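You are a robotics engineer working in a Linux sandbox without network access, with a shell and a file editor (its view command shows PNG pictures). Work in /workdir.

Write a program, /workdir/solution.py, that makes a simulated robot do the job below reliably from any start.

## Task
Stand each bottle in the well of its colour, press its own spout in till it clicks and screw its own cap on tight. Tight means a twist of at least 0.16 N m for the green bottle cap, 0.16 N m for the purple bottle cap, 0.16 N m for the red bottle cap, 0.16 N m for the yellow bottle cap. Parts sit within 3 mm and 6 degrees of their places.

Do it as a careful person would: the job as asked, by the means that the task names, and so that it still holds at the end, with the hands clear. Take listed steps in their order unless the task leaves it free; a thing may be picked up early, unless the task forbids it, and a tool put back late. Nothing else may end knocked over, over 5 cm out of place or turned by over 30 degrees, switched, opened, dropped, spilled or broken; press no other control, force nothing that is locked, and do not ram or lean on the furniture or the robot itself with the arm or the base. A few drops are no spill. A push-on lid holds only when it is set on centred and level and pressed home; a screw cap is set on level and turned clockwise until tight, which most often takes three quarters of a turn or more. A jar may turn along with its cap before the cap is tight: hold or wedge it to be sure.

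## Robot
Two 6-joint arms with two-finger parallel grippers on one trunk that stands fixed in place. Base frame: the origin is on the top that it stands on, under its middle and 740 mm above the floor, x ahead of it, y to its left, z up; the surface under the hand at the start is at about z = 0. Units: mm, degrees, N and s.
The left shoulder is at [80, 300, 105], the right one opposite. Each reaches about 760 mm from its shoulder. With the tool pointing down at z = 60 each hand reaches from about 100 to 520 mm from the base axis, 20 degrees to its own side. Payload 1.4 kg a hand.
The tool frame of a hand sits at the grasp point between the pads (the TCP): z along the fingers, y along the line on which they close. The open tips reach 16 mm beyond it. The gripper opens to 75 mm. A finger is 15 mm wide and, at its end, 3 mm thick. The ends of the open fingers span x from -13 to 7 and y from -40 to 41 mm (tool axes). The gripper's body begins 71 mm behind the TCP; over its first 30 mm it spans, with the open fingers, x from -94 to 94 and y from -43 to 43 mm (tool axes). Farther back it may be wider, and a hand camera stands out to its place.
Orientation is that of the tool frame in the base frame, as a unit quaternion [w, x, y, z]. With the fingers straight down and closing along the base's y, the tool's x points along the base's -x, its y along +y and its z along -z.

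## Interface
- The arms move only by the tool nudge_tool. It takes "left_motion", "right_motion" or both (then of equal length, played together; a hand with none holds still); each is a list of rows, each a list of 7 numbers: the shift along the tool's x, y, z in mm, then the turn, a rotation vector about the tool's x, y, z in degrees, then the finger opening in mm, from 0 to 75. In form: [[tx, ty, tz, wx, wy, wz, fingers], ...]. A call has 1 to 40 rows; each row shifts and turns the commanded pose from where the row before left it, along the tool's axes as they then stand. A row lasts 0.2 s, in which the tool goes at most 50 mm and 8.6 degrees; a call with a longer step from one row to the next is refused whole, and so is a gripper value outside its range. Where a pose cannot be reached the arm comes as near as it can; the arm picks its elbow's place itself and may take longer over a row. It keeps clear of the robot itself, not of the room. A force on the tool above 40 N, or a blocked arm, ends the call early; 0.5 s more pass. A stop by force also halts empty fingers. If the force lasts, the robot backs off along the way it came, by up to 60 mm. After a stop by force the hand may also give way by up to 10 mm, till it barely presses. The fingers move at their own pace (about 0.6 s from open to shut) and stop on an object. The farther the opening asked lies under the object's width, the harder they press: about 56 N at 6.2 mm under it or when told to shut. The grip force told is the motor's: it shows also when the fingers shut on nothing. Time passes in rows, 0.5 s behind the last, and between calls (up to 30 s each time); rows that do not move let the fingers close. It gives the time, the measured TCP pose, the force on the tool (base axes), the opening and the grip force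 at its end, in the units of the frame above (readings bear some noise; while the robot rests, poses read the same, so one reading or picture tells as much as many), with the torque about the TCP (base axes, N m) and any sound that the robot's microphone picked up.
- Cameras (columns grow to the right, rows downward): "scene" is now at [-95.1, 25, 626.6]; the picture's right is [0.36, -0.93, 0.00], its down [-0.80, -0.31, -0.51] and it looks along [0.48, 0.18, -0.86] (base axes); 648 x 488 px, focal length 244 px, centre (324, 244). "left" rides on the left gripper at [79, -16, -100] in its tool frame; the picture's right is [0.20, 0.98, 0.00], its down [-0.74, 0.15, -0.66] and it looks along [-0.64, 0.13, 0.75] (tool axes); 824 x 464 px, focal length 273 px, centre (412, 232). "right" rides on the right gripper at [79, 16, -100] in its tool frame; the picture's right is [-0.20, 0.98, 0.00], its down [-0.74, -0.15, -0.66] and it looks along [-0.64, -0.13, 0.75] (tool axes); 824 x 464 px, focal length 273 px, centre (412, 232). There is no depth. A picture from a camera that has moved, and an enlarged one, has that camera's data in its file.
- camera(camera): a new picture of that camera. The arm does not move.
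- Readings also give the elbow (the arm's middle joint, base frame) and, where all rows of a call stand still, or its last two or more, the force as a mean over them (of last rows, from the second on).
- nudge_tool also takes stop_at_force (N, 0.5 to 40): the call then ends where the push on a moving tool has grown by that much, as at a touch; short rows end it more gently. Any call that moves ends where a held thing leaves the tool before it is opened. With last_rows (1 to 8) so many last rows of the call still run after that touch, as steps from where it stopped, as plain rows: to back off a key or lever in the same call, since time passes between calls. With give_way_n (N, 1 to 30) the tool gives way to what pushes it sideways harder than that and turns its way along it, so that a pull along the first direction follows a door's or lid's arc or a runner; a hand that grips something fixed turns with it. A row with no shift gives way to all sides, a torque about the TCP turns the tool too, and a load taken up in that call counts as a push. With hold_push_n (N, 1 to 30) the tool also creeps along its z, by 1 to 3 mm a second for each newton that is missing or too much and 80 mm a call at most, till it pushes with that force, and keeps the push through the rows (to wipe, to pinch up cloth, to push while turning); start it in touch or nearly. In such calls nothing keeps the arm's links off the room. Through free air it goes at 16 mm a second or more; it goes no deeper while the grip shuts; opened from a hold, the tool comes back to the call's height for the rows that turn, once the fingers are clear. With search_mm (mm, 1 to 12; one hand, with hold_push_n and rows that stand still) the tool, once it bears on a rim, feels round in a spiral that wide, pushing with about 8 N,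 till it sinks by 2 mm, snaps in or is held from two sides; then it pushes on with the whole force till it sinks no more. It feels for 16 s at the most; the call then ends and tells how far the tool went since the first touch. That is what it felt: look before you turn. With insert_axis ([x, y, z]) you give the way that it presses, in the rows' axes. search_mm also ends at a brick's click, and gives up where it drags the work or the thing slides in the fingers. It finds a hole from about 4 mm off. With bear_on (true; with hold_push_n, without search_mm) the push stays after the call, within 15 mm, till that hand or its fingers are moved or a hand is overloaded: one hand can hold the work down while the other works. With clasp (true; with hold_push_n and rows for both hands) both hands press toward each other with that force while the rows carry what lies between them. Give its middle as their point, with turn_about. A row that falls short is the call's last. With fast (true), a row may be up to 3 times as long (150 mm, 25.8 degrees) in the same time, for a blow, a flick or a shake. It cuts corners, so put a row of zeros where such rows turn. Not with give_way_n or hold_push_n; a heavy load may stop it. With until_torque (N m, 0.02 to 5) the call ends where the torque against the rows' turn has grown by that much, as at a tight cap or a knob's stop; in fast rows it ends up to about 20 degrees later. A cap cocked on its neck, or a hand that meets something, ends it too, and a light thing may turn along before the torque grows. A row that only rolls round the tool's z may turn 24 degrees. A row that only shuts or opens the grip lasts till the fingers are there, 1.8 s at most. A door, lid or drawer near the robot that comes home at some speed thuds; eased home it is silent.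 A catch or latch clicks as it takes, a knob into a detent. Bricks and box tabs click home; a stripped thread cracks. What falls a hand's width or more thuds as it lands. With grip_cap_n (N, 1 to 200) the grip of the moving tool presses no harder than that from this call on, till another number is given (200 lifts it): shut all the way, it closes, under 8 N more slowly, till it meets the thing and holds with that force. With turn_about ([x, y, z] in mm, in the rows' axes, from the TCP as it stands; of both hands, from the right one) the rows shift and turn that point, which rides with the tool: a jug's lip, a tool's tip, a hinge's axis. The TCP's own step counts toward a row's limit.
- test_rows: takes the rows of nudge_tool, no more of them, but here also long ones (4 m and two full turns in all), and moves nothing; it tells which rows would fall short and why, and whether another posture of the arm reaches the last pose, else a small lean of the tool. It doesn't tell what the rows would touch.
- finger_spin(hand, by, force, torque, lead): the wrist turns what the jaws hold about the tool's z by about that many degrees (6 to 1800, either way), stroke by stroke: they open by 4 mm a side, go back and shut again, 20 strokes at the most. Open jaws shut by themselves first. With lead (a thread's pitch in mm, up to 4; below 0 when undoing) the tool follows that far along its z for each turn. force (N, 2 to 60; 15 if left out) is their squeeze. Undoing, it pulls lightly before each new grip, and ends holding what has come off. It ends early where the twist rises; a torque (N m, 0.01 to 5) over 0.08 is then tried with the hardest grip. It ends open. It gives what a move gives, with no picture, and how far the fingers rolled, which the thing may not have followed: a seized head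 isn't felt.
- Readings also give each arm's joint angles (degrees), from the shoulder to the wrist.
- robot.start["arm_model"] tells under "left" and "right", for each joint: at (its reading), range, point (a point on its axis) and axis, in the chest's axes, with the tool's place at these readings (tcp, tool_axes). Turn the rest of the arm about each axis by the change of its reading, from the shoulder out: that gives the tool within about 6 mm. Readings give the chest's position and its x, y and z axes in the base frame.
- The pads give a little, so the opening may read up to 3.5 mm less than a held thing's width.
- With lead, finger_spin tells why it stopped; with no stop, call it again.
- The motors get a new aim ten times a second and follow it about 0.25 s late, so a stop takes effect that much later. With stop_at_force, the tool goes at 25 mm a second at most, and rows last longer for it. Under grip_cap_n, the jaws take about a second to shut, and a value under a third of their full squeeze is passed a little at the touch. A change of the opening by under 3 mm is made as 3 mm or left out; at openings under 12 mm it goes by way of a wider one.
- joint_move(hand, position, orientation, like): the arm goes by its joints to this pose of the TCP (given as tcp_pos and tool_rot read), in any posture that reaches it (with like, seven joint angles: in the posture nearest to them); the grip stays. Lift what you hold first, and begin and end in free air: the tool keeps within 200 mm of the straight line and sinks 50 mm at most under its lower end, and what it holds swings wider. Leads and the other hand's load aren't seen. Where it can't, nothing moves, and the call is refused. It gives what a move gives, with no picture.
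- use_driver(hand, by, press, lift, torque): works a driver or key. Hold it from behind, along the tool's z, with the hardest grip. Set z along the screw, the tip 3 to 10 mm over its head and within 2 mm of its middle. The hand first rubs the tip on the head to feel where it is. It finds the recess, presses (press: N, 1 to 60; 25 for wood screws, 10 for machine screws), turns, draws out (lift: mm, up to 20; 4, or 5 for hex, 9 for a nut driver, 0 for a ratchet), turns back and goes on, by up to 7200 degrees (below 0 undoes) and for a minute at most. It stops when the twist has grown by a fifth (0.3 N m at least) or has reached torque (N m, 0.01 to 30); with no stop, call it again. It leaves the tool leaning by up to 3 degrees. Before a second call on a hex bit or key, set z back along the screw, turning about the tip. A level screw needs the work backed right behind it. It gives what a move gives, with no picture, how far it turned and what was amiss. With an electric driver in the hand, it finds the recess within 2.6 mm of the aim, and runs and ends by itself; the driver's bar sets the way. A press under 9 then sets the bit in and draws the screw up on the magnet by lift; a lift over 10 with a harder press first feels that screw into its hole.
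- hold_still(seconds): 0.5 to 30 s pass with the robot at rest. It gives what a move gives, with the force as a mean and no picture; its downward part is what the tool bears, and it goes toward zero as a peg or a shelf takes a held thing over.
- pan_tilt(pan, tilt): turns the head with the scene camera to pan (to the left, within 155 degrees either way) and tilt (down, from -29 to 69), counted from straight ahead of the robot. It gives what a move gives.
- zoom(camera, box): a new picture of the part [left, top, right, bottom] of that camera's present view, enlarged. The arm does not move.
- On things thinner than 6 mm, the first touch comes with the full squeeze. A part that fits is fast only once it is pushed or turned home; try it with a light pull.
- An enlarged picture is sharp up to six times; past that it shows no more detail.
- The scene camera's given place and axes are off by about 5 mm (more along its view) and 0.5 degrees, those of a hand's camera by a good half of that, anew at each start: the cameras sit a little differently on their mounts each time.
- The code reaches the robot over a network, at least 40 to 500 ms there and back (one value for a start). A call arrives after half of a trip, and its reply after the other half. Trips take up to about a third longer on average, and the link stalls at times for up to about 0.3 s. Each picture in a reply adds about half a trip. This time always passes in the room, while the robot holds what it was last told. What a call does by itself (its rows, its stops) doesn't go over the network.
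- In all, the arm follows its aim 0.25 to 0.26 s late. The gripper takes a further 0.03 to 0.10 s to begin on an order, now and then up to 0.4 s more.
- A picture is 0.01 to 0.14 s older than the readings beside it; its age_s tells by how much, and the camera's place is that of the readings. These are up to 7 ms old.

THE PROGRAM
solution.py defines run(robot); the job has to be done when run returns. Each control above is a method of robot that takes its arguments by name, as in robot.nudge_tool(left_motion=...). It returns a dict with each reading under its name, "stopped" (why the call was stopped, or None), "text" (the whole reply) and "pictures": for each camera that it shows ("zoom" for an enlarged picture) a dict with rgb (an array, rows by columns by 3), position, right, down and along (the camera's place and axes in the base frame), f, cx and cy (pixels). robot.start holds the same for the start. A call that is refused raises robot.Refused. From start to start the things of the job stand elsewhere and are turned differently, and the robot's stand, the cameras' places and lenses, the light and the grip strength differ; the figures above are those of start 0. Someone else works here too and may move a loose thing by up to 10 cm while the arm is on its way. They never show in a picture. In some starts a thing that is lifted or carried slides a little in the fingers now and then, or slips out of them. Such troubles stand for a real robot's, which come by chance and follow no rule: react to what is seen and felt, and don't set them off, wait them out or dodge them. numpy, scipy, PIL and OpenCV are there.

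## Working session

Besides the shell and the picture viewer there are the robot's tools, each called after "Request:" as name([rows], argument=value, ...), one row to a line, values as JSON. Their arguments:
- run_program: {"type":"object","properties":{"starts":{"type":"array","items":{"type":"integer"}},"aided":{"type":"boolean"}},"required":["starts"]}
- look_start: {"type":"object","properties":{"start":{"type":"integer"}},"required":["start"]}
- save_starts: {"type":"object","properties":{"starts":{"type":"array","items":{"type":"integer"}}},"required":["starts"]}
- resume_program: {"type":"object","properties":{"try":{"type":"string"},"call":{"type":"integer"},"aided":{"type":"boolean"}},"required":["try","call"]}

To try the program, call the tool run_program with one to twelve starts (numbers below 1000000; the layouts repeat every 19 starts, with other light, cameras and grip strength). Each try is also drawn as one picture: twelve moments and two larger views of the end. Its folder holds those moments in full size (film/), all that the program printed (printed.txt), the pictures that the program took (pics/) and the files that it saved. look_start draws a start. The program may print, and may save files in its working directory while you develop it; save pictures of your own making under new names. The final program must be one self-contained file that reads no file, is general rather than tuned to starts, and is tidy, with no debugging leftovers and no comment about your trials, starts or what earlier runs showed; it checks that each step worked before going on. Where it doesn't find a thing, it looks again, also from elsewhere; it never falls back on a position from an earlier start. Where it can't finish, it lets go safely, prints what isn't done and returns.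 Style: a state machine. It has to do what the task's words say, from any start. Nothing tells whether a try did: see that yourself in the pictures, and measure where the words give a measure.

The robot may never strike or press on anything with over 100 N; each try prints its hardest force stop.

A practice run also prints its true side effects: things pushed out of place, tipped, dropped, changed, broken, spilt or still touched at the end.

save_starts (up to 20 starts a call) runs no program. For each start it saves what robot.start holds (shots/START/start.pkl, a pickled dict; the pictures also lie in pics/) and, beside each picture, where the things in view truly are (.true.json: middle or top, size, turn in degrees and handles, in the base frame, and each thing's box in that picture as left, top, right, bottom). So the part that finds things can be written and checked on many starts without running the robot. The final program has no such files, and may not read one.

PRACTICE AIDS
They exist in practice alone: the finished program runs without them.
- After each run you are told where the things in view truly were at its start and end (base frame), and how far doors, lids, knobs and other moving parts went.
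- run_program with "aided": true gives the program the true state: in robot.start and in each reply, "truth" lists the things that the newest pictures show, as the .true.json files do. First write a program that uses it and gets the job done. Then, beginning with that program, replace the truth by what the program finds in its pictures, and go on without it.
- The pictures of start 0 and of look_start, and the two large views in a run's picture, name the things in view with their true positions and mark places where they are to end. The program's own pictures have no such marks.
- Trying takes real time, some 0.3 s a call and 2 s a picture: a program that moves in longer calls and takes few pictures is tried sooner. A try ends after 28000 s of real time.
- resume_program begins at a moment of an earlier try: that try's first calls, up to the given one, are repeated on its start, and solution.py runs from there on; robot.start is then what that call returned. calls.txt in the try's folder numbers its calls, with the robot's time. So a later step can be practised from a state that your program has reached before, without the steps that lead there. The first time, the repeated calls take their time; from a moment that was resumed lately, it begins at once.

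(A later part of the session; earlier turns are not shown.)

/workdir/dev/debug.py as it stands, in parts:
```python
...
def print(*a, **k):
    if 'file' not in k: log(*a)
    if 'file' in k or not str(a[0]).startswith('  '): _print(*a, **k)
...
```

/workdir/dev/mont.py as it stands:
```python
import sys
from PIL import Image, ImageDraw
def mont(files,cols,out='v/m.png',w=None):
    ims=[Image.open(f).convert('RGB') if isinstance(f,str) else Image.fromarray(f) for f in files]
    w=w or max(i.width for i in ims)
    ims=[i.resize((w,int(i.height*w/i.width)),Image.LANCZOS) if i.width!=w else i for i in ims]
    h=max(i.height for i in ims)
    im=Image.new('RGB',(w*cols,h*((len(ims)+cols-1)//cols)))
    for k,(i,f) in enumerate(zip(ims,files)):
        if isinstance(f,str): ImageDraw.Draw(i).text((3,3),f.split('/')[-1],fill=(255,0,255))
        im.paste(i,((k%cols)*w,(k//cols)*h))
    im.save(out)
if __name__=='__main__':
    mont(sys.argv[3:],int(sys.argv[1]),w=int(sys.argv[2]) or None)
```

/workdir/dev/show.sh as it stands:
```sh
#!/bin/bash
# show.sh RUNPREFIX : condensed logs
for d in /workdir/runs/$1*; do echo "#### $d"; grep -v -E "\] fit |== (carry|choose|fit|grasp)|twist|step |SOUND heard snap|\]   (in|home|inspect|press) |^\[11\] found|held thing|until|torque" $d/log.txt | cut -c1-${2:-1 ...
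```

Request:
run_program(starts=[40,42,52,49,48,50,51,45,54,46,47,38])

```text
start 40: the program ran to its end; ended at 1964 s after 888 calls; force stops 0; side effects: none; picture: runs/030_start40/film.png
truly, at the start (base frame, mm): green bottle middle [202.0, -108.0, 44.0], turned 128.0 degrees; purple bottle middle [169.0, 34.0, 44.0], turned -168.0 degrees; red bottle middle [410.0, -373.0, 44.0], turned -10.0 degrees; yellow bottle middle [241.0, -323.0, 44.0], turned 63.0 degrees; green spout middle [552.0, -340.0, 11.0], turned 57.0 degrees; green bottle cap middle [397.0, -148.0, 16.0], turned 56.0 degrees; purple spout middle [687.0, -335.0, 11.0], turned 21.0 degrees; purple bottle cap middle [472.0, -174.0, 16.0], turned 59.0 degrees; red spout middle [736.0, -425.0, 11.0], turned 11.0 degrees; red bottle cap middle [679.0, -492.0, 16.0], turned -88.0 degrees; yellow spout middle [465.0, -589.0, 11.0], turned -44.0 degrees; yellow bottle cap middle [734.0, -569.0, 16.0], turned 146.0 degrees; spout board middle [543.0, -532.0, 8.0], turned -45.0 degrees; bottle leaflet middle [584.0, -19.0, 133.0], turned -39.0 degrees
truly, at the end (base frame, mm): green bottle middle [304.0, -180.0, 52.0], turned 132.0 degrees; purple bottle middle [355.0, -231.0, 52.0], turned 132.0 degrees; red bottle middle [406.0, -282.0, 52.0], turned 43.0 degrees; yellow bottle middle [457.0, -332.0, 52.0], turned 132.0 degrees; green bottle cap middle [304.0, -180.0, 101.0], turned 157.0 degrees; purple bottle cap middle [355.0, -231.0, 101.0], turned -113.0 degrees; red bottle cap middle [406.0, -282.0, 101.0], turned -137.0 degrees; yellow bottle cap middle [457.0, -332.0, 101.0], turned -165.0 degrees; spout board middle [543.0, -532.0, 8.0], turned -45.0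 degrees
All bottles stand in their wells, with spouts in and caps tight.
calls 888 done gb pb rb yb gc pc rc yc gs ps rs ys

start 42: the program ran to its end; ended at 1635 s after 704 calls; force stops 0; side effects: none; picture: runs/030_start42/film.png
truly, at the start (base frame, mm): green bottle middle [294.0, 461.0, 44.0], turned 31.0 degrees; purple bottle middle [659.0, 442.0, 44.0], turned -116.0 degrees; red bottle middle [363.0, 351.0, 44.0], turned 180.0 degrees; green spout middle [297.0, 141.0, 11.0], turned -116.0 degrees; green bottle cap middle [560.0, 96.0, 16.0], turned 51.0 degrees; purple spout middle [324.0, -50.0, 11.0], turned -56.0 degrees; purple bottle cap middle [264.0, 241.0, 16.0], turned 139.0 degrees; red spout middle [492.0, 9.0, 11.0], turned -106.0 degrees; red bottle cap middle [359.0, 249.0, 16.0], turned 14.0 degrees; yellow spout middle [509.0, 365.0, 11.0], turned -144.0 degrees; yellow bottle cap middle [237.0, -170.0, 16.0], turned -142.0 degrees; spout board middle [175.0, 23.0, 8.0], turned -135.0 degrees; bottle leaflet middle [675.0, -52.0, 133.0], turned -141.0 degrees
truly, at the end (base frame, mm): green bottle middle [528.0, 262.0, 52.0], turned -47.0 degrees; purple bottle middle [477.0, 211.0, 52.0], turned -138.0 degrees; red bottle middle [426.0, 160.0, 52.0], turned 133.0 degrees; yellow bottle middle [812.0, 481.0, 44.0], turned 74.0 degrees; green bottle cap middle [528.0, 262.0, 101.0], turned 147.0 degrees; purple bottle cap middle [477.0, 211.0, 101.0], turned 138.0 degrees; red bottle cap middle [426.0, 160.0, 101.0], turned -136.0 degrees; yellow spout middle [509.0, 365.0, 11.0], turned -144.0 degrees; yellow bottle cap middle [237.0, -170.0, 16.0], turned -142.0 degrees
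Not done: yellow bottle, yellow cap, yellow spout
calls 704 done gb pb rb gc pc rc gs ps rs

start 52: the program ran to its end; ended at 2165 s after 947 calls; force stops 0; side effects: none; picture: runs/030_start52/film.png
truly, at the start (base frame, mm): green bottle middle [28.0, 108.0, 44.0], turned -8.0 degrees; purple bottle middle [300.0, -156.0, 44.0], turned 180.0 degrees; red bottle middle [183.0, -34.0, 44.0], turned -176.0 degrees; yellow bottle middle [347.0, 31.0, 44.0], turned 109.0 degrees; green spout middle [545.0, -86.0, 11.0], turned -33.0 degrees; green bottle cap middle [766.0, -284.0, 16.0], turned -115.0 degrees; purple spout middle [474.0, -527.0, 11.0], turned -83.0 degrees; purple bottle cap middle [167.0, -132.0, 16.0], turned -45.0 degrees; red spout middle [468.0, -426.0, 11.0], turned 47.0 degrees; red bottle cap middle [707.0, -139.0, 16.0], turned -86.0 degrees; yellow spout middle [558.0, -277.0, 11.0], turned -144.0 degrees; yellow bottle cap middle [672.0, -365.0, 16.0], turned 128.0 degrees; spout board middle [543.0, -390.0, 8.0], turned -45.0 degrees; bottle leaflet middle [604.0, 138.0, 133.0], turned -43.0 degrees
truly, at the end (base frame, mm): green bottle middle [304.0, -38.0, 52.0], turned -137.0 degrees; purple bottle middle [355.0, -89.0, 52.0], turned -137.0 degrees; red bottle middle [406.0, -140.0, 52.0], turned 132.0 degrees; yellow bottle middle [457.0, -191.0, 52.0], turned 133.0 degrees; green bottle cap middle [304.0, -38.0, 101.0], turned -100.0 degrees; purple bottle cap middle [355.0, -89.0, 101.0], turned -106.0 degrees; red bottle cap middle [406.0, -140.0, 101.0], turned -105.0 degrees; yellow spout middle [457.0, -191.0, 102.0], turned -134.0 degrees; yellow bottle cap middle [457.0, -191.0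, 101.0], turned 136.0 degrees; spout board middle [543.0, -390.0, 8.0], turned -45.0 degrees
All bottles stand in their wells, with spouts in and caps tight.
calls 947 done gb pb rb yb gc pc rc yc gs ps rs ys

start 49: the program ran to its end; ended at 1774 s after 897 calls; force stops 0; side effects: none; picture: runs/030_start49/film.png
truly, at the start (base frame, mm): green bottle middle [710.0, 383.0, 44.0], turned -13.0 degrees; purple bottle middle [787.0, 237.0, 44.0], turned 112.0 degrees; red bottle middle [439.0, 294.0, 44.0], turned 54.0 degrees; yellow bottle middle [567.0, 173.0, 44.0], turned -116.0 degrees; green spout middle [83.0, -103.0, 11.0], turned 153.0 degrees; green bottle cap middle [344.0, 279.0, 16.0], turned 159.0 degrees; purple spout middle [304.0, -54.0, 11.0], turned 166.0 degrees; purple bottle cap middle [523.0, 117.0, 16.0], turned -137.0 degrees; red spout middle [396.0, 27.0, 11.0], turned 171.0 degrees; red bottle cap middle [201.0, -141.0, 16.0], turned -146.0 degrees; yellow spout middle [300.0, 186.0, 11.0], turned 77.0 degrees; yellow bottle cap middle [429.0, -25.0, 16.0], turned 26.0 degrees; bottle leaflet middle [587.0, -61.0, 133.0], turned -134.0 degrees; spout board middle [175.0, 23.0, 8.0], turned -135.0 degrees
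truly, at the end (base frame, mm): green bottle middle [528.0, 262.0, 52.0], turned -48.0 degrees; purple bottle middle [477.0, 211.0, 52.0], turned 43.0 degrees; red bottle middle [426.0, 160.0, 52.0], turned 43.0 degrees; yellow bottle middle [375.0, 109.0, 52.0], turned -137.0 degrees; green bottle cap middle [528.0, 262.0, 101.0], turned 162.0 degrees; purple bottle cap middle [477.0, 211.0, 101.0], turned -140.0 degrees; red bottle cap middle [426.0, 160.0, 101.0], turned -123.0 degrees; yellow bottle cap middle [375.0, 109.0, 101.0], turned 149.0 degrees
All bottles stand in their wells, with spouts in and caps tight.
calls 897 done gb pb rb yb gc pc rc yc gs ps rs ys

start 48: the program ran to its end; ended at 1790 s after 937 calls; force stops 0; side effects: none; picture: runs/030_start48/film.png
truly, at the start (base frame, mm): green bottle middle [620.0, 364.0, 44.0], turned 163.0 degrees; purple bottle middle [639.0, 194.0, 44.0], turned 137.0 degrees; red bottle middle [529.0, 61.0, 44.0], turned 83.0 degrees; yellow bottle middle [398.0, 288.0, 44.0], turned -106.0 degrees; green spout middle [157.0, -150.0, 11.0], turned 45.0 degrees; green bottle cap middle [398.0, -4.0, 16.0], turned 41.0 degrees; purple spout middle [148.0, 128.0, 11.0], turned 17.0 degrees; purple bottle cap middle [39.0, -138.0, 16.0], turned 52.0 degrees; red spout middle [317.0, 228.0, 11.0], turned 10.0 degrees; red bottle cap middle [240.0, -152.0, 16.0], turned 107.0 degrees; yellow spout middle [490.0, 130.0, 11.0], turned -26.0 degrees; yellow bottle cap middle [395.0, -169.0, 16.0], turned 97.0 degrees; bottle leaflet middle [688.0, -28.0, 133.0], turned -134.0 degrees; spout board middle [140.0, -13.0, 8.0], turned -135.0 degrees
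truly, at the end (base frame, mm): green bottle middle [492.0, 226.0, 52.0], turned 132.0 degrees; purple bottle middle [441.0, 175.0, 52.0], turned 132.0 degrees; red bottle middle [390.0, 124.0, 52.0], turned 42.0 degrees; yellow bottle middle [339.0, 74.0, 52.0], turned -137.0 degrees; green bottle cap middle [492.0, 226.0, 101.0], turned 162.0 degrees; purple bottle cap middle [441.0, 175.0, 101.0], turned 135.0 degrees; red bottle cap middle [390.0, 124.0, 101.0], turned -138.0 degrees; yellow bottle cap middle [339.0, 74.0, 101.0], turned -124.0 degrees
grasp: the right arm was stopped: None
All bottles stand in their wells, with spouts in and caps tight.
calls 937 done gb pb rb yb gc pc rc yc gs ps rs ys

start 50: the program ran to its end; ended at 1989 s after 864 calls; force stops 0; side effects: none; picture: runs/030_start50/film.png
truly, at the start (base frame, mm): green bottle middle [615.0, 175.0, 44.0], turned 4.0 degrees; purple bottle middle [641.0, 244.0, 44.0], turned 10.0 degrees; red bottle middle [310.0, 143.0, 44.0], turned -157.0 degrees; yellow bottle middle [529.0, 427.0, 44.0], turned 108.0 degrees; green spout middle [225.0, -144.0, 11.0], turned -55.0 degrees; green bottle cap middle [446.0, -21.0, 16.0], turned -145.0 degrees; purple spout middle [253.0, -225.0, 11.0], turned -128.0 degrees; purple bottle cap middle [93.0, 133.0, 16.0], turned -135.0 degrees; red spout middle [230.0, -46.0, 11.0], turned -176.0 degrees; red bottle cap middle [315.0, -66.0, 16.0], turned 76.0 degrees; yellow spout middle [178.0, 110.0, 11.0], turned 95.0 degrees; yellow bottle cap middle [408.0, -80.0, 16.0], turned 128.0 degrees; spout board middle [105.0, -48.0, 8.0], turned -135.0 degrees; bottle leaflet middle [601.0, -123.0, 133.0], turned -129.0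 degrees
truly, at the end (base frame, mm): green bottle middle [457.0, 191.0, 52.0], turned -48.0 degrees; purple bottle middle [406.0, 140.0, 52.0], turned -47.0 degrees; red bottle middle [355.0, 89.0, 52.0], turned -138.0 degrees; yellow bottle middle [304.0, 38.0, 52.0], turned 43.0 degrees; green bottle cap middle [457.0, 191.0, 101.0], turned 152.0 degrees; purple bottle cap middle [406.0, 140.0, 101.0], turned 134.0 degrees; red bottle cap middle [355.0, 89.0, 101.0], turned -64.0 degrees; yellow bottle cap middle [304.0, 38.0, 101.0], turned -123.0 degrees
grasp: the fingers closed to 0.0 mm on the red spout
All bottles stand in their wells, with spouts in and caps tight.
calls 864 done gb pb rb yb gc pc rc yc gs ps rs ys

start 51: the program ran to its end; ended at 1807 s after 940 calls; force stops 0; side effects: none; picture: runs/030_start51/film.png
truly, at the start (base frame, mm): green bottle middle [567.0, 125.0, 44.0], turned 50.0 degrees; purple bottle middle [619.0, 86.0, 44.0], turned -44.0 degrees; red bottle middle [355.0, 255.0, 44.0], turned 75.0 degrees; yellow bottle middle [457.0, 355.0, 44.0], turned 121.0 degrees; green spout middle [370.0, 25.0, 11.0], turned 179.0 degrees; green bottle cap middle [267.0, 266.0, 16.0], turned -85.0 degrees; purple spout middle [290.0, -73.0, 11.0], turned -154.0 degrees; purple bottle cap middle [348.0, -130.0, 16.0], turned -57.0 degrees; red spout middle [90.0, -141.0, 11.0], turned 107.0 degrees; red bottle cap middle [359.0, -232.0, 16.0], turned -41.0 degrees; yellow spout middle [229.0, 317.0, 11.0], turned 45.0 degrees; yellow bottle cap middle [527.0, 59.0, 16.0], turned 25.0 degrees; spout board middle [175.0, 23.0, 8.0], turned -135.0 degrees
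truly, at the end (base frame, mm): green bottle middle [528.0, 262.0, 52.0], turned 43.0 degrees; purple bottle middle [477.0, 211.0, 52.0], turned -47.0 degrees; red bottle middle [426.0, 160.0, 52.0], turned 42.0 degrees; yellow bottle middle [375.0, 109.0, 52.0], turned 42.0 degrees; green bottle cap middle [528.0, 262.0, 101.0], turned 177.0 degrees; purple bottle cap middle [477.0, 211.0, 101.0], turned -150.0 degrees; red bottle cap middle [426.0, 160.0, 101.0], turned -138.0 degrees; yellow bottle cap middle [375.0, 109.0, 101.0], turned 164.0 degrees
All bottles stand in their wells, with spouts in and caps tight.
calls 940 done gb pb rb yb gc pc rc yc gs ps rs ys

start 45: the program ran to its end; ended at 1557 s after 846 calls; force stops 0; side effects: none; picture: runs/030_start45/film.png
truly, at the start (base frame, mm): green bottle middle [587.0, 325.0, 44.0], turned 69.0 degrees; purple bottle middle [360.0, 241.0, 44.0], turned -123.0 degrees; red bottle middle [641.0, 183.0, 44.0], turned 118.0 degrees; yellow bottle middle [777.0, 362.0, 44.0], turned 159.0 degrees; green spout middle [286.0, 146.0, 11.0], turned 137.0 degrees; green bottle cap middle [337.0, -7.0, 16.0], turned -116.0 degrees; purple spout middle [268.0, 16.0, 11.0], turned -76.0 degrees; purple bottle cap middle [412.0, 32.0, 16.0], turned 137.0 degrees; red spout middle [318.0, -97.0, 11.0], turned 178.0 degrees; red bottle cap middle [296.0, 315.0, 16.0], turned -169.0 degrees; yellow spout middle [446.0, 348.0, 11.0], turned -18.0 degrees; yellow bottle cap middle [138.0, 108.0, 16.0], turned -62.0 degrees; spout board middle [175.0, 23.0, 8.0], turned -135.0 degrees; bottle leaflet middle [702.0, -13.0, 133.0], turned -140.0 degrees
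truly, at the end (base frame, mm): green bottle middle [528.0, 262.0, 52.0], turned 43.0 degrees; purple bottle middle [477.0, 211.0, 52.0], turned -138.0 degrees; red bottle middle [426.0, 160.0, 52.0], turned 42.0 degrees; yellow bottle middle [375.0, 109.0, 52.0], turned 133.0 degrees; green bottle cap middle [528.0, 262.0, 101.0], turned 148.0 degrees; purple bottle cap middle [477.0, 211.0, 101.0], turned -155.0 degrees; red bottle cap middle [426.0, 160.0, 101.0], turned 58.0 degrees; yellow bottle cap middle [375.0, 109.0, 101.0], turned -134.0 degrees
All bottles stand in their wells, with spouts in and caps tight.
calls 846 done gb pb rb yb gc pc rc yc gs ps rs ys

start 54: the program ran to its end; ended at 1917 s after 928 calls; force stops 0; side effects: none; picture: runs/030_start54/film.png
truly, at the start (base frame, mm): green bottle middle [179.0, 579.0, 44.0], turned -129.0 degrees; purple bottle middle [386.0, 621.0, 44.0], turned -41.0 degrees; red bottle middle [353.0, 286.0, 44.0], turned -140.0 degrees; yellow bottle middle [366.0, 554.0, 44.0], turned 98.0 degrees; green spout middle [285.0, 249.0, 24.0], turned 9.0 degrees; green bottle cap middle [393.0, 381.0, 16.0], turned 56.0 degrees; purple spout middle [338.0, 3.0, 11.0], turned 39.0 degrees; purple bottle cap middle [303.0, 95.0, 16.0], turned 101.0 degrees; red bottle cap middle [462.0, -87.0, 16.0], turned -138.0 degrees; yellow spout middle [359.0, 218.0, 11.0], turned 150.0 degrees; yellow bottle cap middle [66.0, 121.0, 16.0], turned -3.0 degrees; bottle leaflet middle [570.0, 274.0, 133.0], turned -85.0 degrees; spout board middle [208.0, 40.0, 8.0], turned -90.0 degrees
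truly, at the end (base frame, mm): green bottle middle [288.0, 458.0, 52.0], turned 177.0 degrees; purple bottle middle [288.0, 386.0, 52.0], turned -93.0 degrees; red bottle middle [288.0, 314.0, 52.0], turned 177.0 degrees; yellow bottle middle [288.0, 242.0, 52.0], turned -3.0 degrees; green bottle cap middle [288.0, 458.0, 101.0], turned 150.0 degrees; purple bottle cap middle [288.0, 386.0, 101.0], turned 146.0 degrees; red bottle cap middle [288.0, 314.0, 101.0], turned -79.0 degrees; yellow bottle cap middle [288.0, 242.0, 101.0], turned -164.0 degrees
calibrate: the right camera does not make out the rack
calibrate: the right camera does not make out the rack
carry: the left arm has no free way
carry: the left arm has no free way
carry: the left arm has no free way
All bottles stand in their wells, with spouts in and caps tight.
calls 928 done gb pb rb yb gc pc rc yc gs ps rs ys

start 46: the program ran to its end; ended at 2302 s after 1124 calls; force stops 0; side effects: none; picture: runs/030_start46/film.png
truly, at the start (base frame, mm): green bottle middle [275.0, 70.0, 44.0], turned 50.0 degrees; purple bottle middle [210.0, -119.0, 44.0], turned 84.0 degrees; red bottle middle [229.0, 35.0, 44.0], turned -50.0 degrees; yellow bottle middle [134.0, 187.0, 44.0], turned 89.0 degrees; green spout middle [569.0, -79.0, 11.0], turned -116.0 degrees; green bottle cap middle [312.0, -345.0, 16.0], turned 36.0 degrees; purple spout middle [597.0, -147.0, 11.0], turned 26.0 degrees; purple bottle cap middle [380.0, -447.0, 16.0], turned 19.0 degrees; red spout middle [656.0, -533.0, 11.0], turned -163.0 degrees; red bottle cap middle [755.0, -323.0, 16.0], turned -155.0 degrees; yellow spout middle [447.0, 26.0, 11.0], turned -84.0 degrees; yellow bottle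 cap middle [544.0, -283.0, 16.0], turned -18.0 degrees; spout board middle [543.0, -390.0, 8.0], turned -45.0 degrees; bottle leaflet middle [617.0, 132.0, 133.0], turned -45.0 degrees
truly, at the end (base frame, mm): green bottle middle [304.0, -38.0, 52.0], turned 42.0 degrees; purple bottle middle [355.0, -89.0, 52.0], turned 133.0 degrees; red bottle middle [406.0, -140.0, 52.0], turned -47.0 degrees; yellow bottle middle [457.0, -191.0, 52.0], turned 43.0 degrees; green bottle cap middle [304.0, -38.0, 101.0], turned -150.0 degrees; purple spout middle [355.0, -89.0, 102.0], turned 150.0 degrees; purple bottle cap middle [431.0, 163.0, 16.0], turned 44.0 degrees; red spout middle [406.0, -140.0, 102.0], turned 135.0 degrees; red bottle cap middle [406.0, -140.0, 101.0], turned 163.0 degrees; yellow bottle cap middle [457.0, -191.0, 101.0], turned -105.0 degrees
screw: the fingers missed the purple cap
screw: the fingers missed the purple cap
screw: the fingers missed the purple cap
screw: the fingers missed the purple cap
screw: the fingers missed the purple cap
screw: the fingers missed the purple cap
screw: the fingers missed the purple cap
screw: the fingers missed the purple cap
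screw: the fingers missed the purple cap
screw: the fingers missed the purple cap
screw: the fingers missed the purple cap
screw: the fingers missed the purple cap
Not done: purple cap
calls 1124 done gb pb rb yb gc rc yc gs ps rs ys

start 47: the program ran to its end; ended at 1741 s after 895 calls; force stops 0; side effects: none; picture: runs/030_start47/film.png
truly, at the start (base frame, mm): green bottle middle [562.0, 421.0, 44.0], turned 115.0 degrees; purple bottle middle [764.0, 355.0, 44.0], turned -175.0 degrees; red bottle middle [678.0, 427.0, 44.0], turned 42.0 degrees; yellow bottle middle [630.0, 496.0, 44.0], turned 109.0 degrees; green spout middle [436.0, -165.0, 11.0], turned 36.0 degrees; green bottle cap middle [267.0, -57.0, 16.0], turned 112.0 degrees; purple spout middle [146.0, 125.0, 11.0], turned -179.0 degrees; purple bottle cap middle [479.0, 333.0, 16.0], turned -163.0 degrees; red spout middle [329.0, 222.0, 11.0], turned 156.0 degrees; red bottle cap middle [240.0, -112.0, 16.0], turned -44.0 degrees; yellow spout middle [476.0, 117.0, 11.0], turned -32.0 degrees; yellow bottle cap middle [403.0, -25.0, 16.0], turned -63.0 degrees; spout board middle [175.0, 23.0, 8.0], turned -135.0 degrees; bottle leaflet middle [725.0, 18.0, 133.0], turned -127.0 degrees
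truly, at the end (base frame, mm): green bottle middle [528.0, 262.0, 52.0], turned 43.0 degrees; purple bottle middle [477.0, 211.0, 52.0], turned 133.0 degrees; red bottle middle [426.0, 160.0, 52.0], turned -48.0 degrees; yellow bottle middle [375.0, 109.0, 52.0], turned 43.0 degrees; green bottle cap middle [528.0, 262.0, 101.0], turned 162.0 degrees; purple bottle cap middle [477.0, 211.0, 101.0], turned 148.0 degrees; red bottle cap middle [426.0, 160.0, 101.0], turned -138.0 degrees; yellow bottle cap middle [375.0, 109.0, 101.0], turned -152.0 degrees
All bottles stand in their wells, with spouts in and caps tight.
calls 895 done gb pb rb yb gc pc rc yc gs ps rs ys

start 38: the program ran to its end; ended at 1877 s after 945 calls; force stops 0; side effects: none; picture: runs/030_start38/film.png
truly, at the start (base frame, mm): green bottle middle [603.0, 465.0, 44.0], turned 75.0 degrees; purple bottle middle [599.0, 290.0, 44.0], turned -133.0 degrees; red bottle middle [306.0, 174.0, 44.0], turned 180.0 degrees; yellow bottle middle [714.0, 129.0, 44.0], turned -63.0 degrees; green spout middle [423.0, 56.0, 11.0], turned -80.0 degrees; green bottle cap middle [482.0, 36.0, 16.0], turned 28.0 degrees; purple spout middle [455.0, 103.0, 11.0], turned 150.0 degrees; purple bottle cap middle [585.0, 119.0, 16.0], turned -50.0 degrees; red spout middle [364.0, 3.0, 11.0], turned -162.0 degrees; red bottle cap middle [239.0, 224.0, 16.0], turned 122.0 degrees; yellow spout middle [262.0, -6.0, 11.0], turned 135.0 degrees; yellow bottle cap middle [204.0, -147.0, 16.0], turned -46.0 degrees; bottle leaflet middle [557.0, -139.0, 133.0], turned -129.0 degrees; spout board middle [140.0, -13.0, 8.0], turned -135.0 degrees
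truly, at the end (base frame, mm): green bottle middle [492.0, 226.0, 52.0], turned 42.0 degrees; purple bottle middle [441.0, 175.0, 52.0], turned 132.0 degrees; red bottle middle [390.0, 124.0, 52.0], turned 132.0 degrees; yellow bottle middle [339.0, 74.0, 52.0], turned -137.0 degrees; green bottle cap middle [492.0, 226.0, 101.0], turned 162.0 degrees; purple bottle cap middle [441.0, 175.0, 101.0], turned -167.0 degrees; red bottle cap middle [390.0, 124.0, 101.0], turned 104.0 degrees; yellow bottle cap middle [339.0, 74.0, 101.0], turned -137.0 degrees
All bottles stand in their wells, with spouts in and caps tight.
calls 945 done gb pb rb yb gc pc rc yc gs ps rs ys
```

```bash
cd /workdir && cp solution.py dev/sol_030.py; dev/show.sh 030_start42 150 | grep -v -E "== (screw|press|calibrate|lay_down)|wiggled" | head -24; echo; grep -n "purple cap" runs/030_start46/log.txt | grep -v "\] fit .*rack" | cut -c1-150 | head -24
```

```text
#### /workdir/runs/030_start42
[0] == fold t=0 cpu=0
[2] == survey t=9 cpu=1
[39] found green bottle [295.3 466.9  44. ] tilt 0 ev 0.00
[43] == approach red bottle left  cost 2.2 w36 o50.0 pitch 68 t=0 cpu=13
[79] == approach green bottle left  cost 2.3 w36 o50.0 pitch 70 t=0 cpu=16
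[114] == approach purple bottle left  cost 3.9 w36 o50.0 pitch 37 t=0 cpu=19
[165] changed green cap [565.7 101.9  15.5] [552.9 101.7  16. ] dot -0.2 ev 0.63
[167] changed green cap [552.9 101.7  16. ] [565.8 102.1  16. ] dot 0.2 ev 0.08
[167] == approach green spout left stage cost 7.3 w20.4 o34.4 pitch 70 t=0 cpu=38
[199] == approach yellow bottle left stage cost 22.3 w23 o39.0 pitch 9 t=0 cpu=44
[204] == approach yellow bottle left stage cost 21.8 w23 o39.0 pitch 9 t=0 cpu=59
[208] == approach yellow bottle left stage cost 21.8 w23 o39.0 pitch 9 t=0 cpu=68
[212] == approach yellow bottle left stage cost 21.8 w23 o39.0 pitch 9 t=0 cpu=82
[216] == approach yellow bottle left stage cost 21.8 w23 o39.0 pitch 9 t=0 cpu=95
[220] == approach yellow bottle left stage cost 21.8 w23 o39.0 pitch 9 t=0 cpu=111
[224] == approach yellow bottle left stage cost 21.8 w23 o39.0 pitch 9 t=0 cpu=126
[228] == approach yellow bottle left stage cost 21.8 w23 o39.0 pitch 9 t=0 cpu=141
[232] == approach yellow bottle left stage cost 21.8 w23 o39.0 pitch 9 t=0 cpu=152
[236] == approach yellow bottle left stage cost 21.8 w23 o39.0 pitch 9 t=0 cpu=170
[241] == approach yellow bottle left stage cost 21.8 w23 o39.0 pitch 9 t=0 cpu=183
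[245] == approach yellow bottle left stage cost 21.8 w23 o39.0 pitch 9 t=0 cpu=197
[249] == approach green spout left  cost 4.2 w20.4 o34.4 pitch 69 t=0 cpu=208
[285] changed green cap [566.1 102.3  15.7] [567.8 102.6  15.8] dot -1.0 ev 0.52

8:[11] found purple cap [ 386.5 -448.7   16.1] tilt 89 ev 2.04
230:[389] fit [ 0.  -0.   0.1 -0.1 -0.  -0. ] [0.9 0.8 0.7] purple cap:0.41 green spout:0.88
296:[522] fit [ 0.2  0.3 -0.3  0.  -0.   0. ] [0.6 0.6 0.5] red bottle:0.70 purple cap:0.60 red cap:0.76
408:[749] == approach purple cap right  cost 7.0 w32 o56.0 pitch 60 t=0 cpu=137
410:[755] fit [ 0. -0. -0.  0.  0.  0.] [0.8 0.8 0.4] purple cap:0.97
411:[755] == grasp purple cap right  cost 6.4 w32 o56.0 pitch 60 t=0 cpu=137
412:[764] fit [-0.  0.  0. -0. -0. -0.] [0. 0. 0.] purple cap:0.26[ 1.  -0.9 -1.3]
413:[764] fit [-0.  0.  0. -0. -0. -0.] [0. 0. 0.] purple cap:0.27[ 1.5 -1.1 -2.1]
414:[764] fit [-0.  0.  0. -0. -0. -0.] [0. 0. 0.] purple cap:0.73[ 1.  -1.9  0.5]
415:[764] fit [ 0.  0.  0. -0.  0. -0.] [0. 0. 0.] purple cap:0.16[ 0.2 -0.7 -2.3]
419:[768] fit [ 0.  0. -0. -0.  0. -0.] [0. 0. 0.] purple cap:0.17[-2.  -0.2  0.4]
420:[768] fit [ 0.  0. -0. -0.  0. -0.] [0. 0. 0.] purple cap:0.17[-2.2 -0.3  0.9]
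421:[768] fit [-0.  0. -0. -0. -0. -0.] [0. 0. 0.] purple cap:0.10[ 1.9 -0.4  1.5]
422:[768] fit [-0.  0.  0. -0.  0. -0.] [0. 0. 0.] purple cap:0.18[-0.1 -0.3  0.1]
443:[807] fit [ 0.  0. -0. -0.  0.  0.] [0. 0. 0.] purple cap:0.16[-1.9 -0.1 -0. ]
444:[807] fit [ 0.  0. -0. -0.  0.  0.] [0. 0. 0.] purple cap:0.16[-2.3 -0.1  1. ]
445:[807] fit [-0.  0. -0. -0. -0. -0.] [0. 0. 0.] purple cap:0.09[ 2.  -0.3  1.9]
446:[807] fit [ 0.  0.  0. -0.  0. -0.] [0. 0. 0.] purple cap:0.16[-0.4 -0.1  0.1]
463:[841] fit [ 0. -0.  0. -0. -0. -0.] [0. 0. 0.] purple cap:0.04
464:[841]   inspect purple cap 0.25 0.58 3.7
468:[844] fit [-0.  0.  0.  0.  0.  0.] [0. 0. 0.] purple cap:0.06
469:[844]   inspect purple cap 0.56 0.42 -0.9
470:[849] screw: the fingers missed the purple cap
478:[857] fit [-0.  0.  0.  0.  0.  0.] [0. 0. 0.] purple cap:0.04
```

```bash
cd /workdir && awk -F'[][]' '$2>=764 && $2<=849' runs/030_start46/log.txt | grep -E "  in|wiggled|home|SOUND|STOP|==" | sed -E 's/([0-9]\.[0-9])[0-9]+/\1/g' | cut -c1-70 | paste - - | head -16; awk -F'[][]' '$2>=199 && $2<=208' runs/030_start42/log.txt | cut -c1-150; python dev/mont.py 3 600 runs/030_start46/d0{764,768,807,841}_fit.jpg runs/030_start42/d0{202,206}_fit.jpg
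```

```text
[764] == carry t=0 cpu=137	[765] == fit t=1523 cpu=138
[778]   in 0 24.0 [-0.8 -0.1 26.4] [-0.2, -0.9, 0.9]	[779]   in 0 14.4 [-1.1 -0.  17.3] [-1.4, -0.2, 1.0]
[780]   in 0 5.2 [-0.1  0.4 10.8] [0.7, 0.2, 0.9]	[781]   wiggled [-2.   0.2  7. ] [-0.3, -0.4, 0.3]
[782]   in 0 -4.9 [3.  3.7 5.9] [0.3, -0.5, 1.3]	[783]   wiggled [-0.6  2.   6.5] [-0.3, -0.1, 0.1]
[788]   in -2.5 23.3 [-3.6 -1.3 24.8] [0.9, 0.0, 0.0]	[789]   in -2.5 12.8 [-2.5 -0.8 15.3] [-1.2, -0.4, 0.5]
[790]   in -2.5 3.3 [-0.3  0.1 11.3] [0.0, 0.4, 3.3]	[791]   wiggled [-3.2 -0.6  7.3] [-0.5, -0.5, -0.1]
[792]   in -2.5 -4.6 [0.9 3.3 6.2] [1.0, 1.0, 1.7]	[793]   wiggled [-2.2  0.3  6.6] [0.3, -0.1, 1.3]
[798]   in 2.5 22.4 [ 2.8  1.3 24.8] [0.0, 1.1, 1.5]	[799]   in 2.5 12.7 [ 2.3  1.2 14.7] [-0.2, -0.6, 0.8]
[800]   in 2.5 2.6 [4.2 3.1 6.8] [0.0, -0.4, 0.8]	[801]   wiggled [3.2 2.2 6.3] [0.4, -1.3, 0.2]
[802]   in 2.5 -5 [6.4 5.2 6.4] [-0.6, 0.0, 2.2]	[803]   wiggled [4.1 2.1 6.2] [0.1, 0.8, 1.0]
[815]   in 0 22.0 [-0.6 -0.1 23.6] [-0.3, 0.3, -0.5]	[816]   in 0 11.5 [-0.6 -0.  14. ] [0.5, -0.4, 0.7]
[817]   in 0 1.9 [1.7 0.9 9.1] [0.3, 0.3, 0.9]	[818]   wiggled [ 0.5 -1.1  7.5] [0.5, 0.0, 1.3]
[823]   in -4.5 22.9 [-3.3 -1.7 25.7] [-1.1, -1.4, 1.9]	[824]   in -4.5 13.6 [-3.4 -1.5 16.9] [-1.5, -1.1, -1.6]
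[825]   in -4.5 4.8 [-0.8 -0.2 12.2] [0.3, -0.6, 0.5]	[826]   wiggled [-3.1 -1.4 11.1] [2.0, 0.3, 0.7]
[832]   in 4.5 22.8 [ 2.6  2.8 24.5] [0.8, -0.5, 1.1]	[833]   in 4.5 12.4 [ 3.2  2.8 15.3] [-0.3, 0.1, -0.3]
[834]   in 4.5 3.3 [4.2 3.4 7.2] [-0.4, 0.1, 1.3]	[835]   in 4.5 -4.7 [6.4 5.4 6.8] [-0.3, 0.4, 1.1]
[199] fit [-0.3  0.3  0.1 -0.  -0.  -0. ] [0.8 0.9 0.9] rack:0.38 board:0.65 green bottle:0.37 purple bottle:0.40 red bottle:0.33 yellow bottle:0.62 g
[199] == approach yellow bottle left stage cost 22.3 w23 o39.0 pitch 9 t=0 cpu=44
[202] fit [0. 0. 0. 0. 0. 0.] [0.8 1.  0.9] 
[202] == choose t=0 cpu=53
[204] fit [-0.3  0.3  0.1 -0.  -0.  -0. ] [0.8 0.9 0.9] rack:0.39 board:0.63 green bottle:0.37 purple bottle:0.41 red bottle:0.33 yellow bottle:0.62 g
[204] == approach yellow bottle left stage cost 21.8 w23 o39.0 pitch 9 t=0 cpu=59
[206] fit [0. 0. 0. 0. 0. 0.] [0.9 1.  0.9] 
[206] == choose t=0 cpu=64
[208] fit [-0.2  0.3  0.1 -0.  -0.  -0. ] [0.8 0.9 0.9] rack:0.39 board:0.64 green bottle:0.37 purple bottle:0.41 red bottle:0.34 yellow bottle:0.62 g
[208] == approach yellow bottle left stage cost 21.8 w23 o39.0 pitch 9 t=0 cpu=68
```

View /workdir/v/m.png

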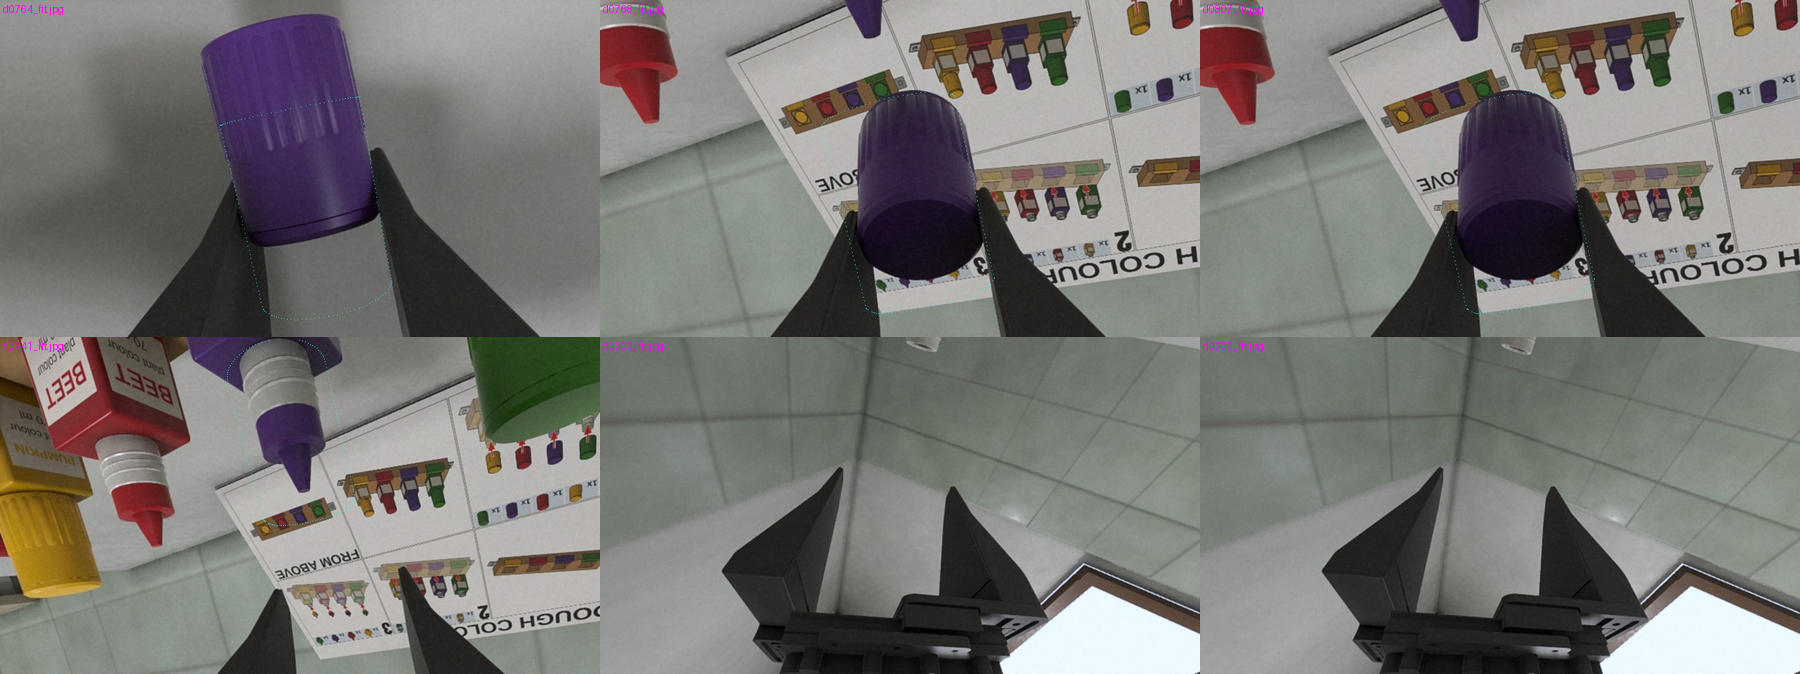

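```bash
cd /workdir && grep -B6 -A1 "was stopped" runs/030_start48/log.txt | cut -c1-260; echo; grep -B7 -A6 "closed to" runs/030_start50/log.txt | grep -v "^\[[0-9]*\] fit \[ *-*0\. " | cut -c1-170; echo; grep -B3 -A6 "no free way" runs/030_start54/log.txt | grep -v "\] fit" | cut -c1-150 | head -20; cat runs/030_*/log.txt | grep -B1 "  inspect" | grep -v "^--" | paste - - | sed -E 's/.*:([0-9.]+)\s+\[[0-9]+\] +inspect \w+ (\w+)/\2 \1/' | python3 -c "
import sys,numpy as np
R={}
for l in sys.stdin:
    p=l.split()
    if len(p)==5: R.setdefault(p[0],[]).append([float(x) for x in p[1:]])
for k,v in R.items():
    v=np.array(v);print(k,len(v));print(np.percentile(v,[0,2,10,50,90,98,100],axis=0).T.round(2))
"
```

```text
[805] fit [ 0.3  0.1 -0.1  0.   0.  -0.1] [0.8 0.9 0.9] rack:0.38 board:0.63 green bottle:0.34 purple bottle:0.43 red bottle:0.35 yellow bottle:0.38 purple cap:0.87
[805] == approach purple cap right  cost 14.3 w32 o48.0 pitch 89 t=0 cpu=83
[808] fit [-0.1  0.1  0.6  0.   0.   0. ] [1.3 1.1 0.6] purple cap:0.92
[811] fit [-0.   0.   0.2  0.   0.   0. ] [1.3 1.1 0.5] purple cap:0.95
[811] == grasp purple cap right  cost 15.0 w32 o48.0 pitch 90 t=0 cpu=83
[813] STOP None [('right hand out of reach, approached as far as the arm can', "row 1 (row 1: the arm would meet the robot's body; short by 4.0 mm and 0.0 degrees)")]
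[813] grasp: the right arm was stopped: None
[813] == recover t=1513 cpu=83

[382]   inspect yellow spout 0.97 0.03 2.2
[382] == choose t=0 cpu=53
[384] fit [ 0.4 -0.3  1.3  0.   0.1 -0. ] [0.8 0.8 0.7] rack:0.45 board:0.60 green bottle:0.41 purple bottle:0.38 red bottle:0.34 yellow bottle:0.45 green cap:0.95 purple
[384] == approach red spout left  cost 7.0 w20.4 o34.4 pitch 80 t=0 cpu=54
[387] fit [ 0.8 -0.1 -0.1  0.1 -0.2  0. ] [0.4 0.4 0.5] rack:0.23 board:0.94 green bottle:0.33 yellow bottle:0.20 green cap:0.88 purple cap:0.96 red cap:0.76 yellow cap:0
[390] fit [ 0.7 -0.3 -0.3 -0.  -0.1 -0. ] [0.6 0.6 0.6] rack:0.65 red spout:0.97
[390] == grasp red spout left  cost 7.7 w20.4 o34.4 pitch 79 t=0 cpu=55
[403] grasp: the fingers closed to 0.0 mm on the red spout
[403] == recover t=807 cpu=55
[406] changed red spout [233.9 -51.3  10.1] [ 214.8 -141.2   10.3] dot 1.0 ev 0.00
[406] fit [ 0.7 -0.6 -0.4 -0.  -0.1  0.2] [0.3 0.3 0.4] rack:0.48 board:0.97 purple bottle:0.20 red bottle:0.24 yellow bottle:0.26 red spout:0.91
[406] == choose t=0 cpu=56
[409] fit [ 0.4 -0.4  0.7  0.   0.1 -0. ] [0.8 0.8 0.7] rack:0.43 board:0.58 green bottle:0.40 purple bottle:0.36 red bottle:0.36 yellow bottle:0.49 green cap:0.98 purple
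[409] == approach red spout right  cost 5.3 w20.4 o34.4 pitch 80 t=0 cpu=57

[537] == carry t=0 cpu=85
[537] carry: the left arm has no free way
[537] == recover t=0 cpu=104
[538] == carry t=903 cpu=104
[538] carry: the left arm has no free way
[538] == recover t=903 cpu=138
[538] == carry t=903 cpu=138
[538] carry: the left arm has no free way
[538] == recover t=903 cpu=179
[538] == carry t=903 cpu=179
[539] == lay_down t=935 cpu=179
bottle 47
[[ 0.5   0.63  0.69  0.91  0.96  0.97  0.98]
 [ 0.48  0.49  0.78  0.97  1.    1.    1.  ]
 [ 0.    0.    0.    0.01  0.05  0.15  0.15]
 [-4.2  -2.91 -2.44 -1.5  -0.7   0.01  0.1 ]]
spout 141
[[0.32 0.62 0.72 0.89 0.98 0.99 1.  ]
 [0.25 0.56 0.67 0.94 0.97 1.   1.  ]
 [0.   0.   0.03 0.06 0.33 0.42 0.58]
 [0.7  0.8  1.2  2.1  3.1  4.7  6.4 ]]
cap 151
[[ 0.03  0.04  0.53  0.68  0.89  0.92  1.  ]
 [ 0.25  0.47  0.83  1.    1.    1.    1.  ]
 [ 0.    0.    0.    0.    0.06  0.53  0.64]
 [-1.4  -0.9  -0.5   8.4   9.3   9.6   9.9 ]]
```

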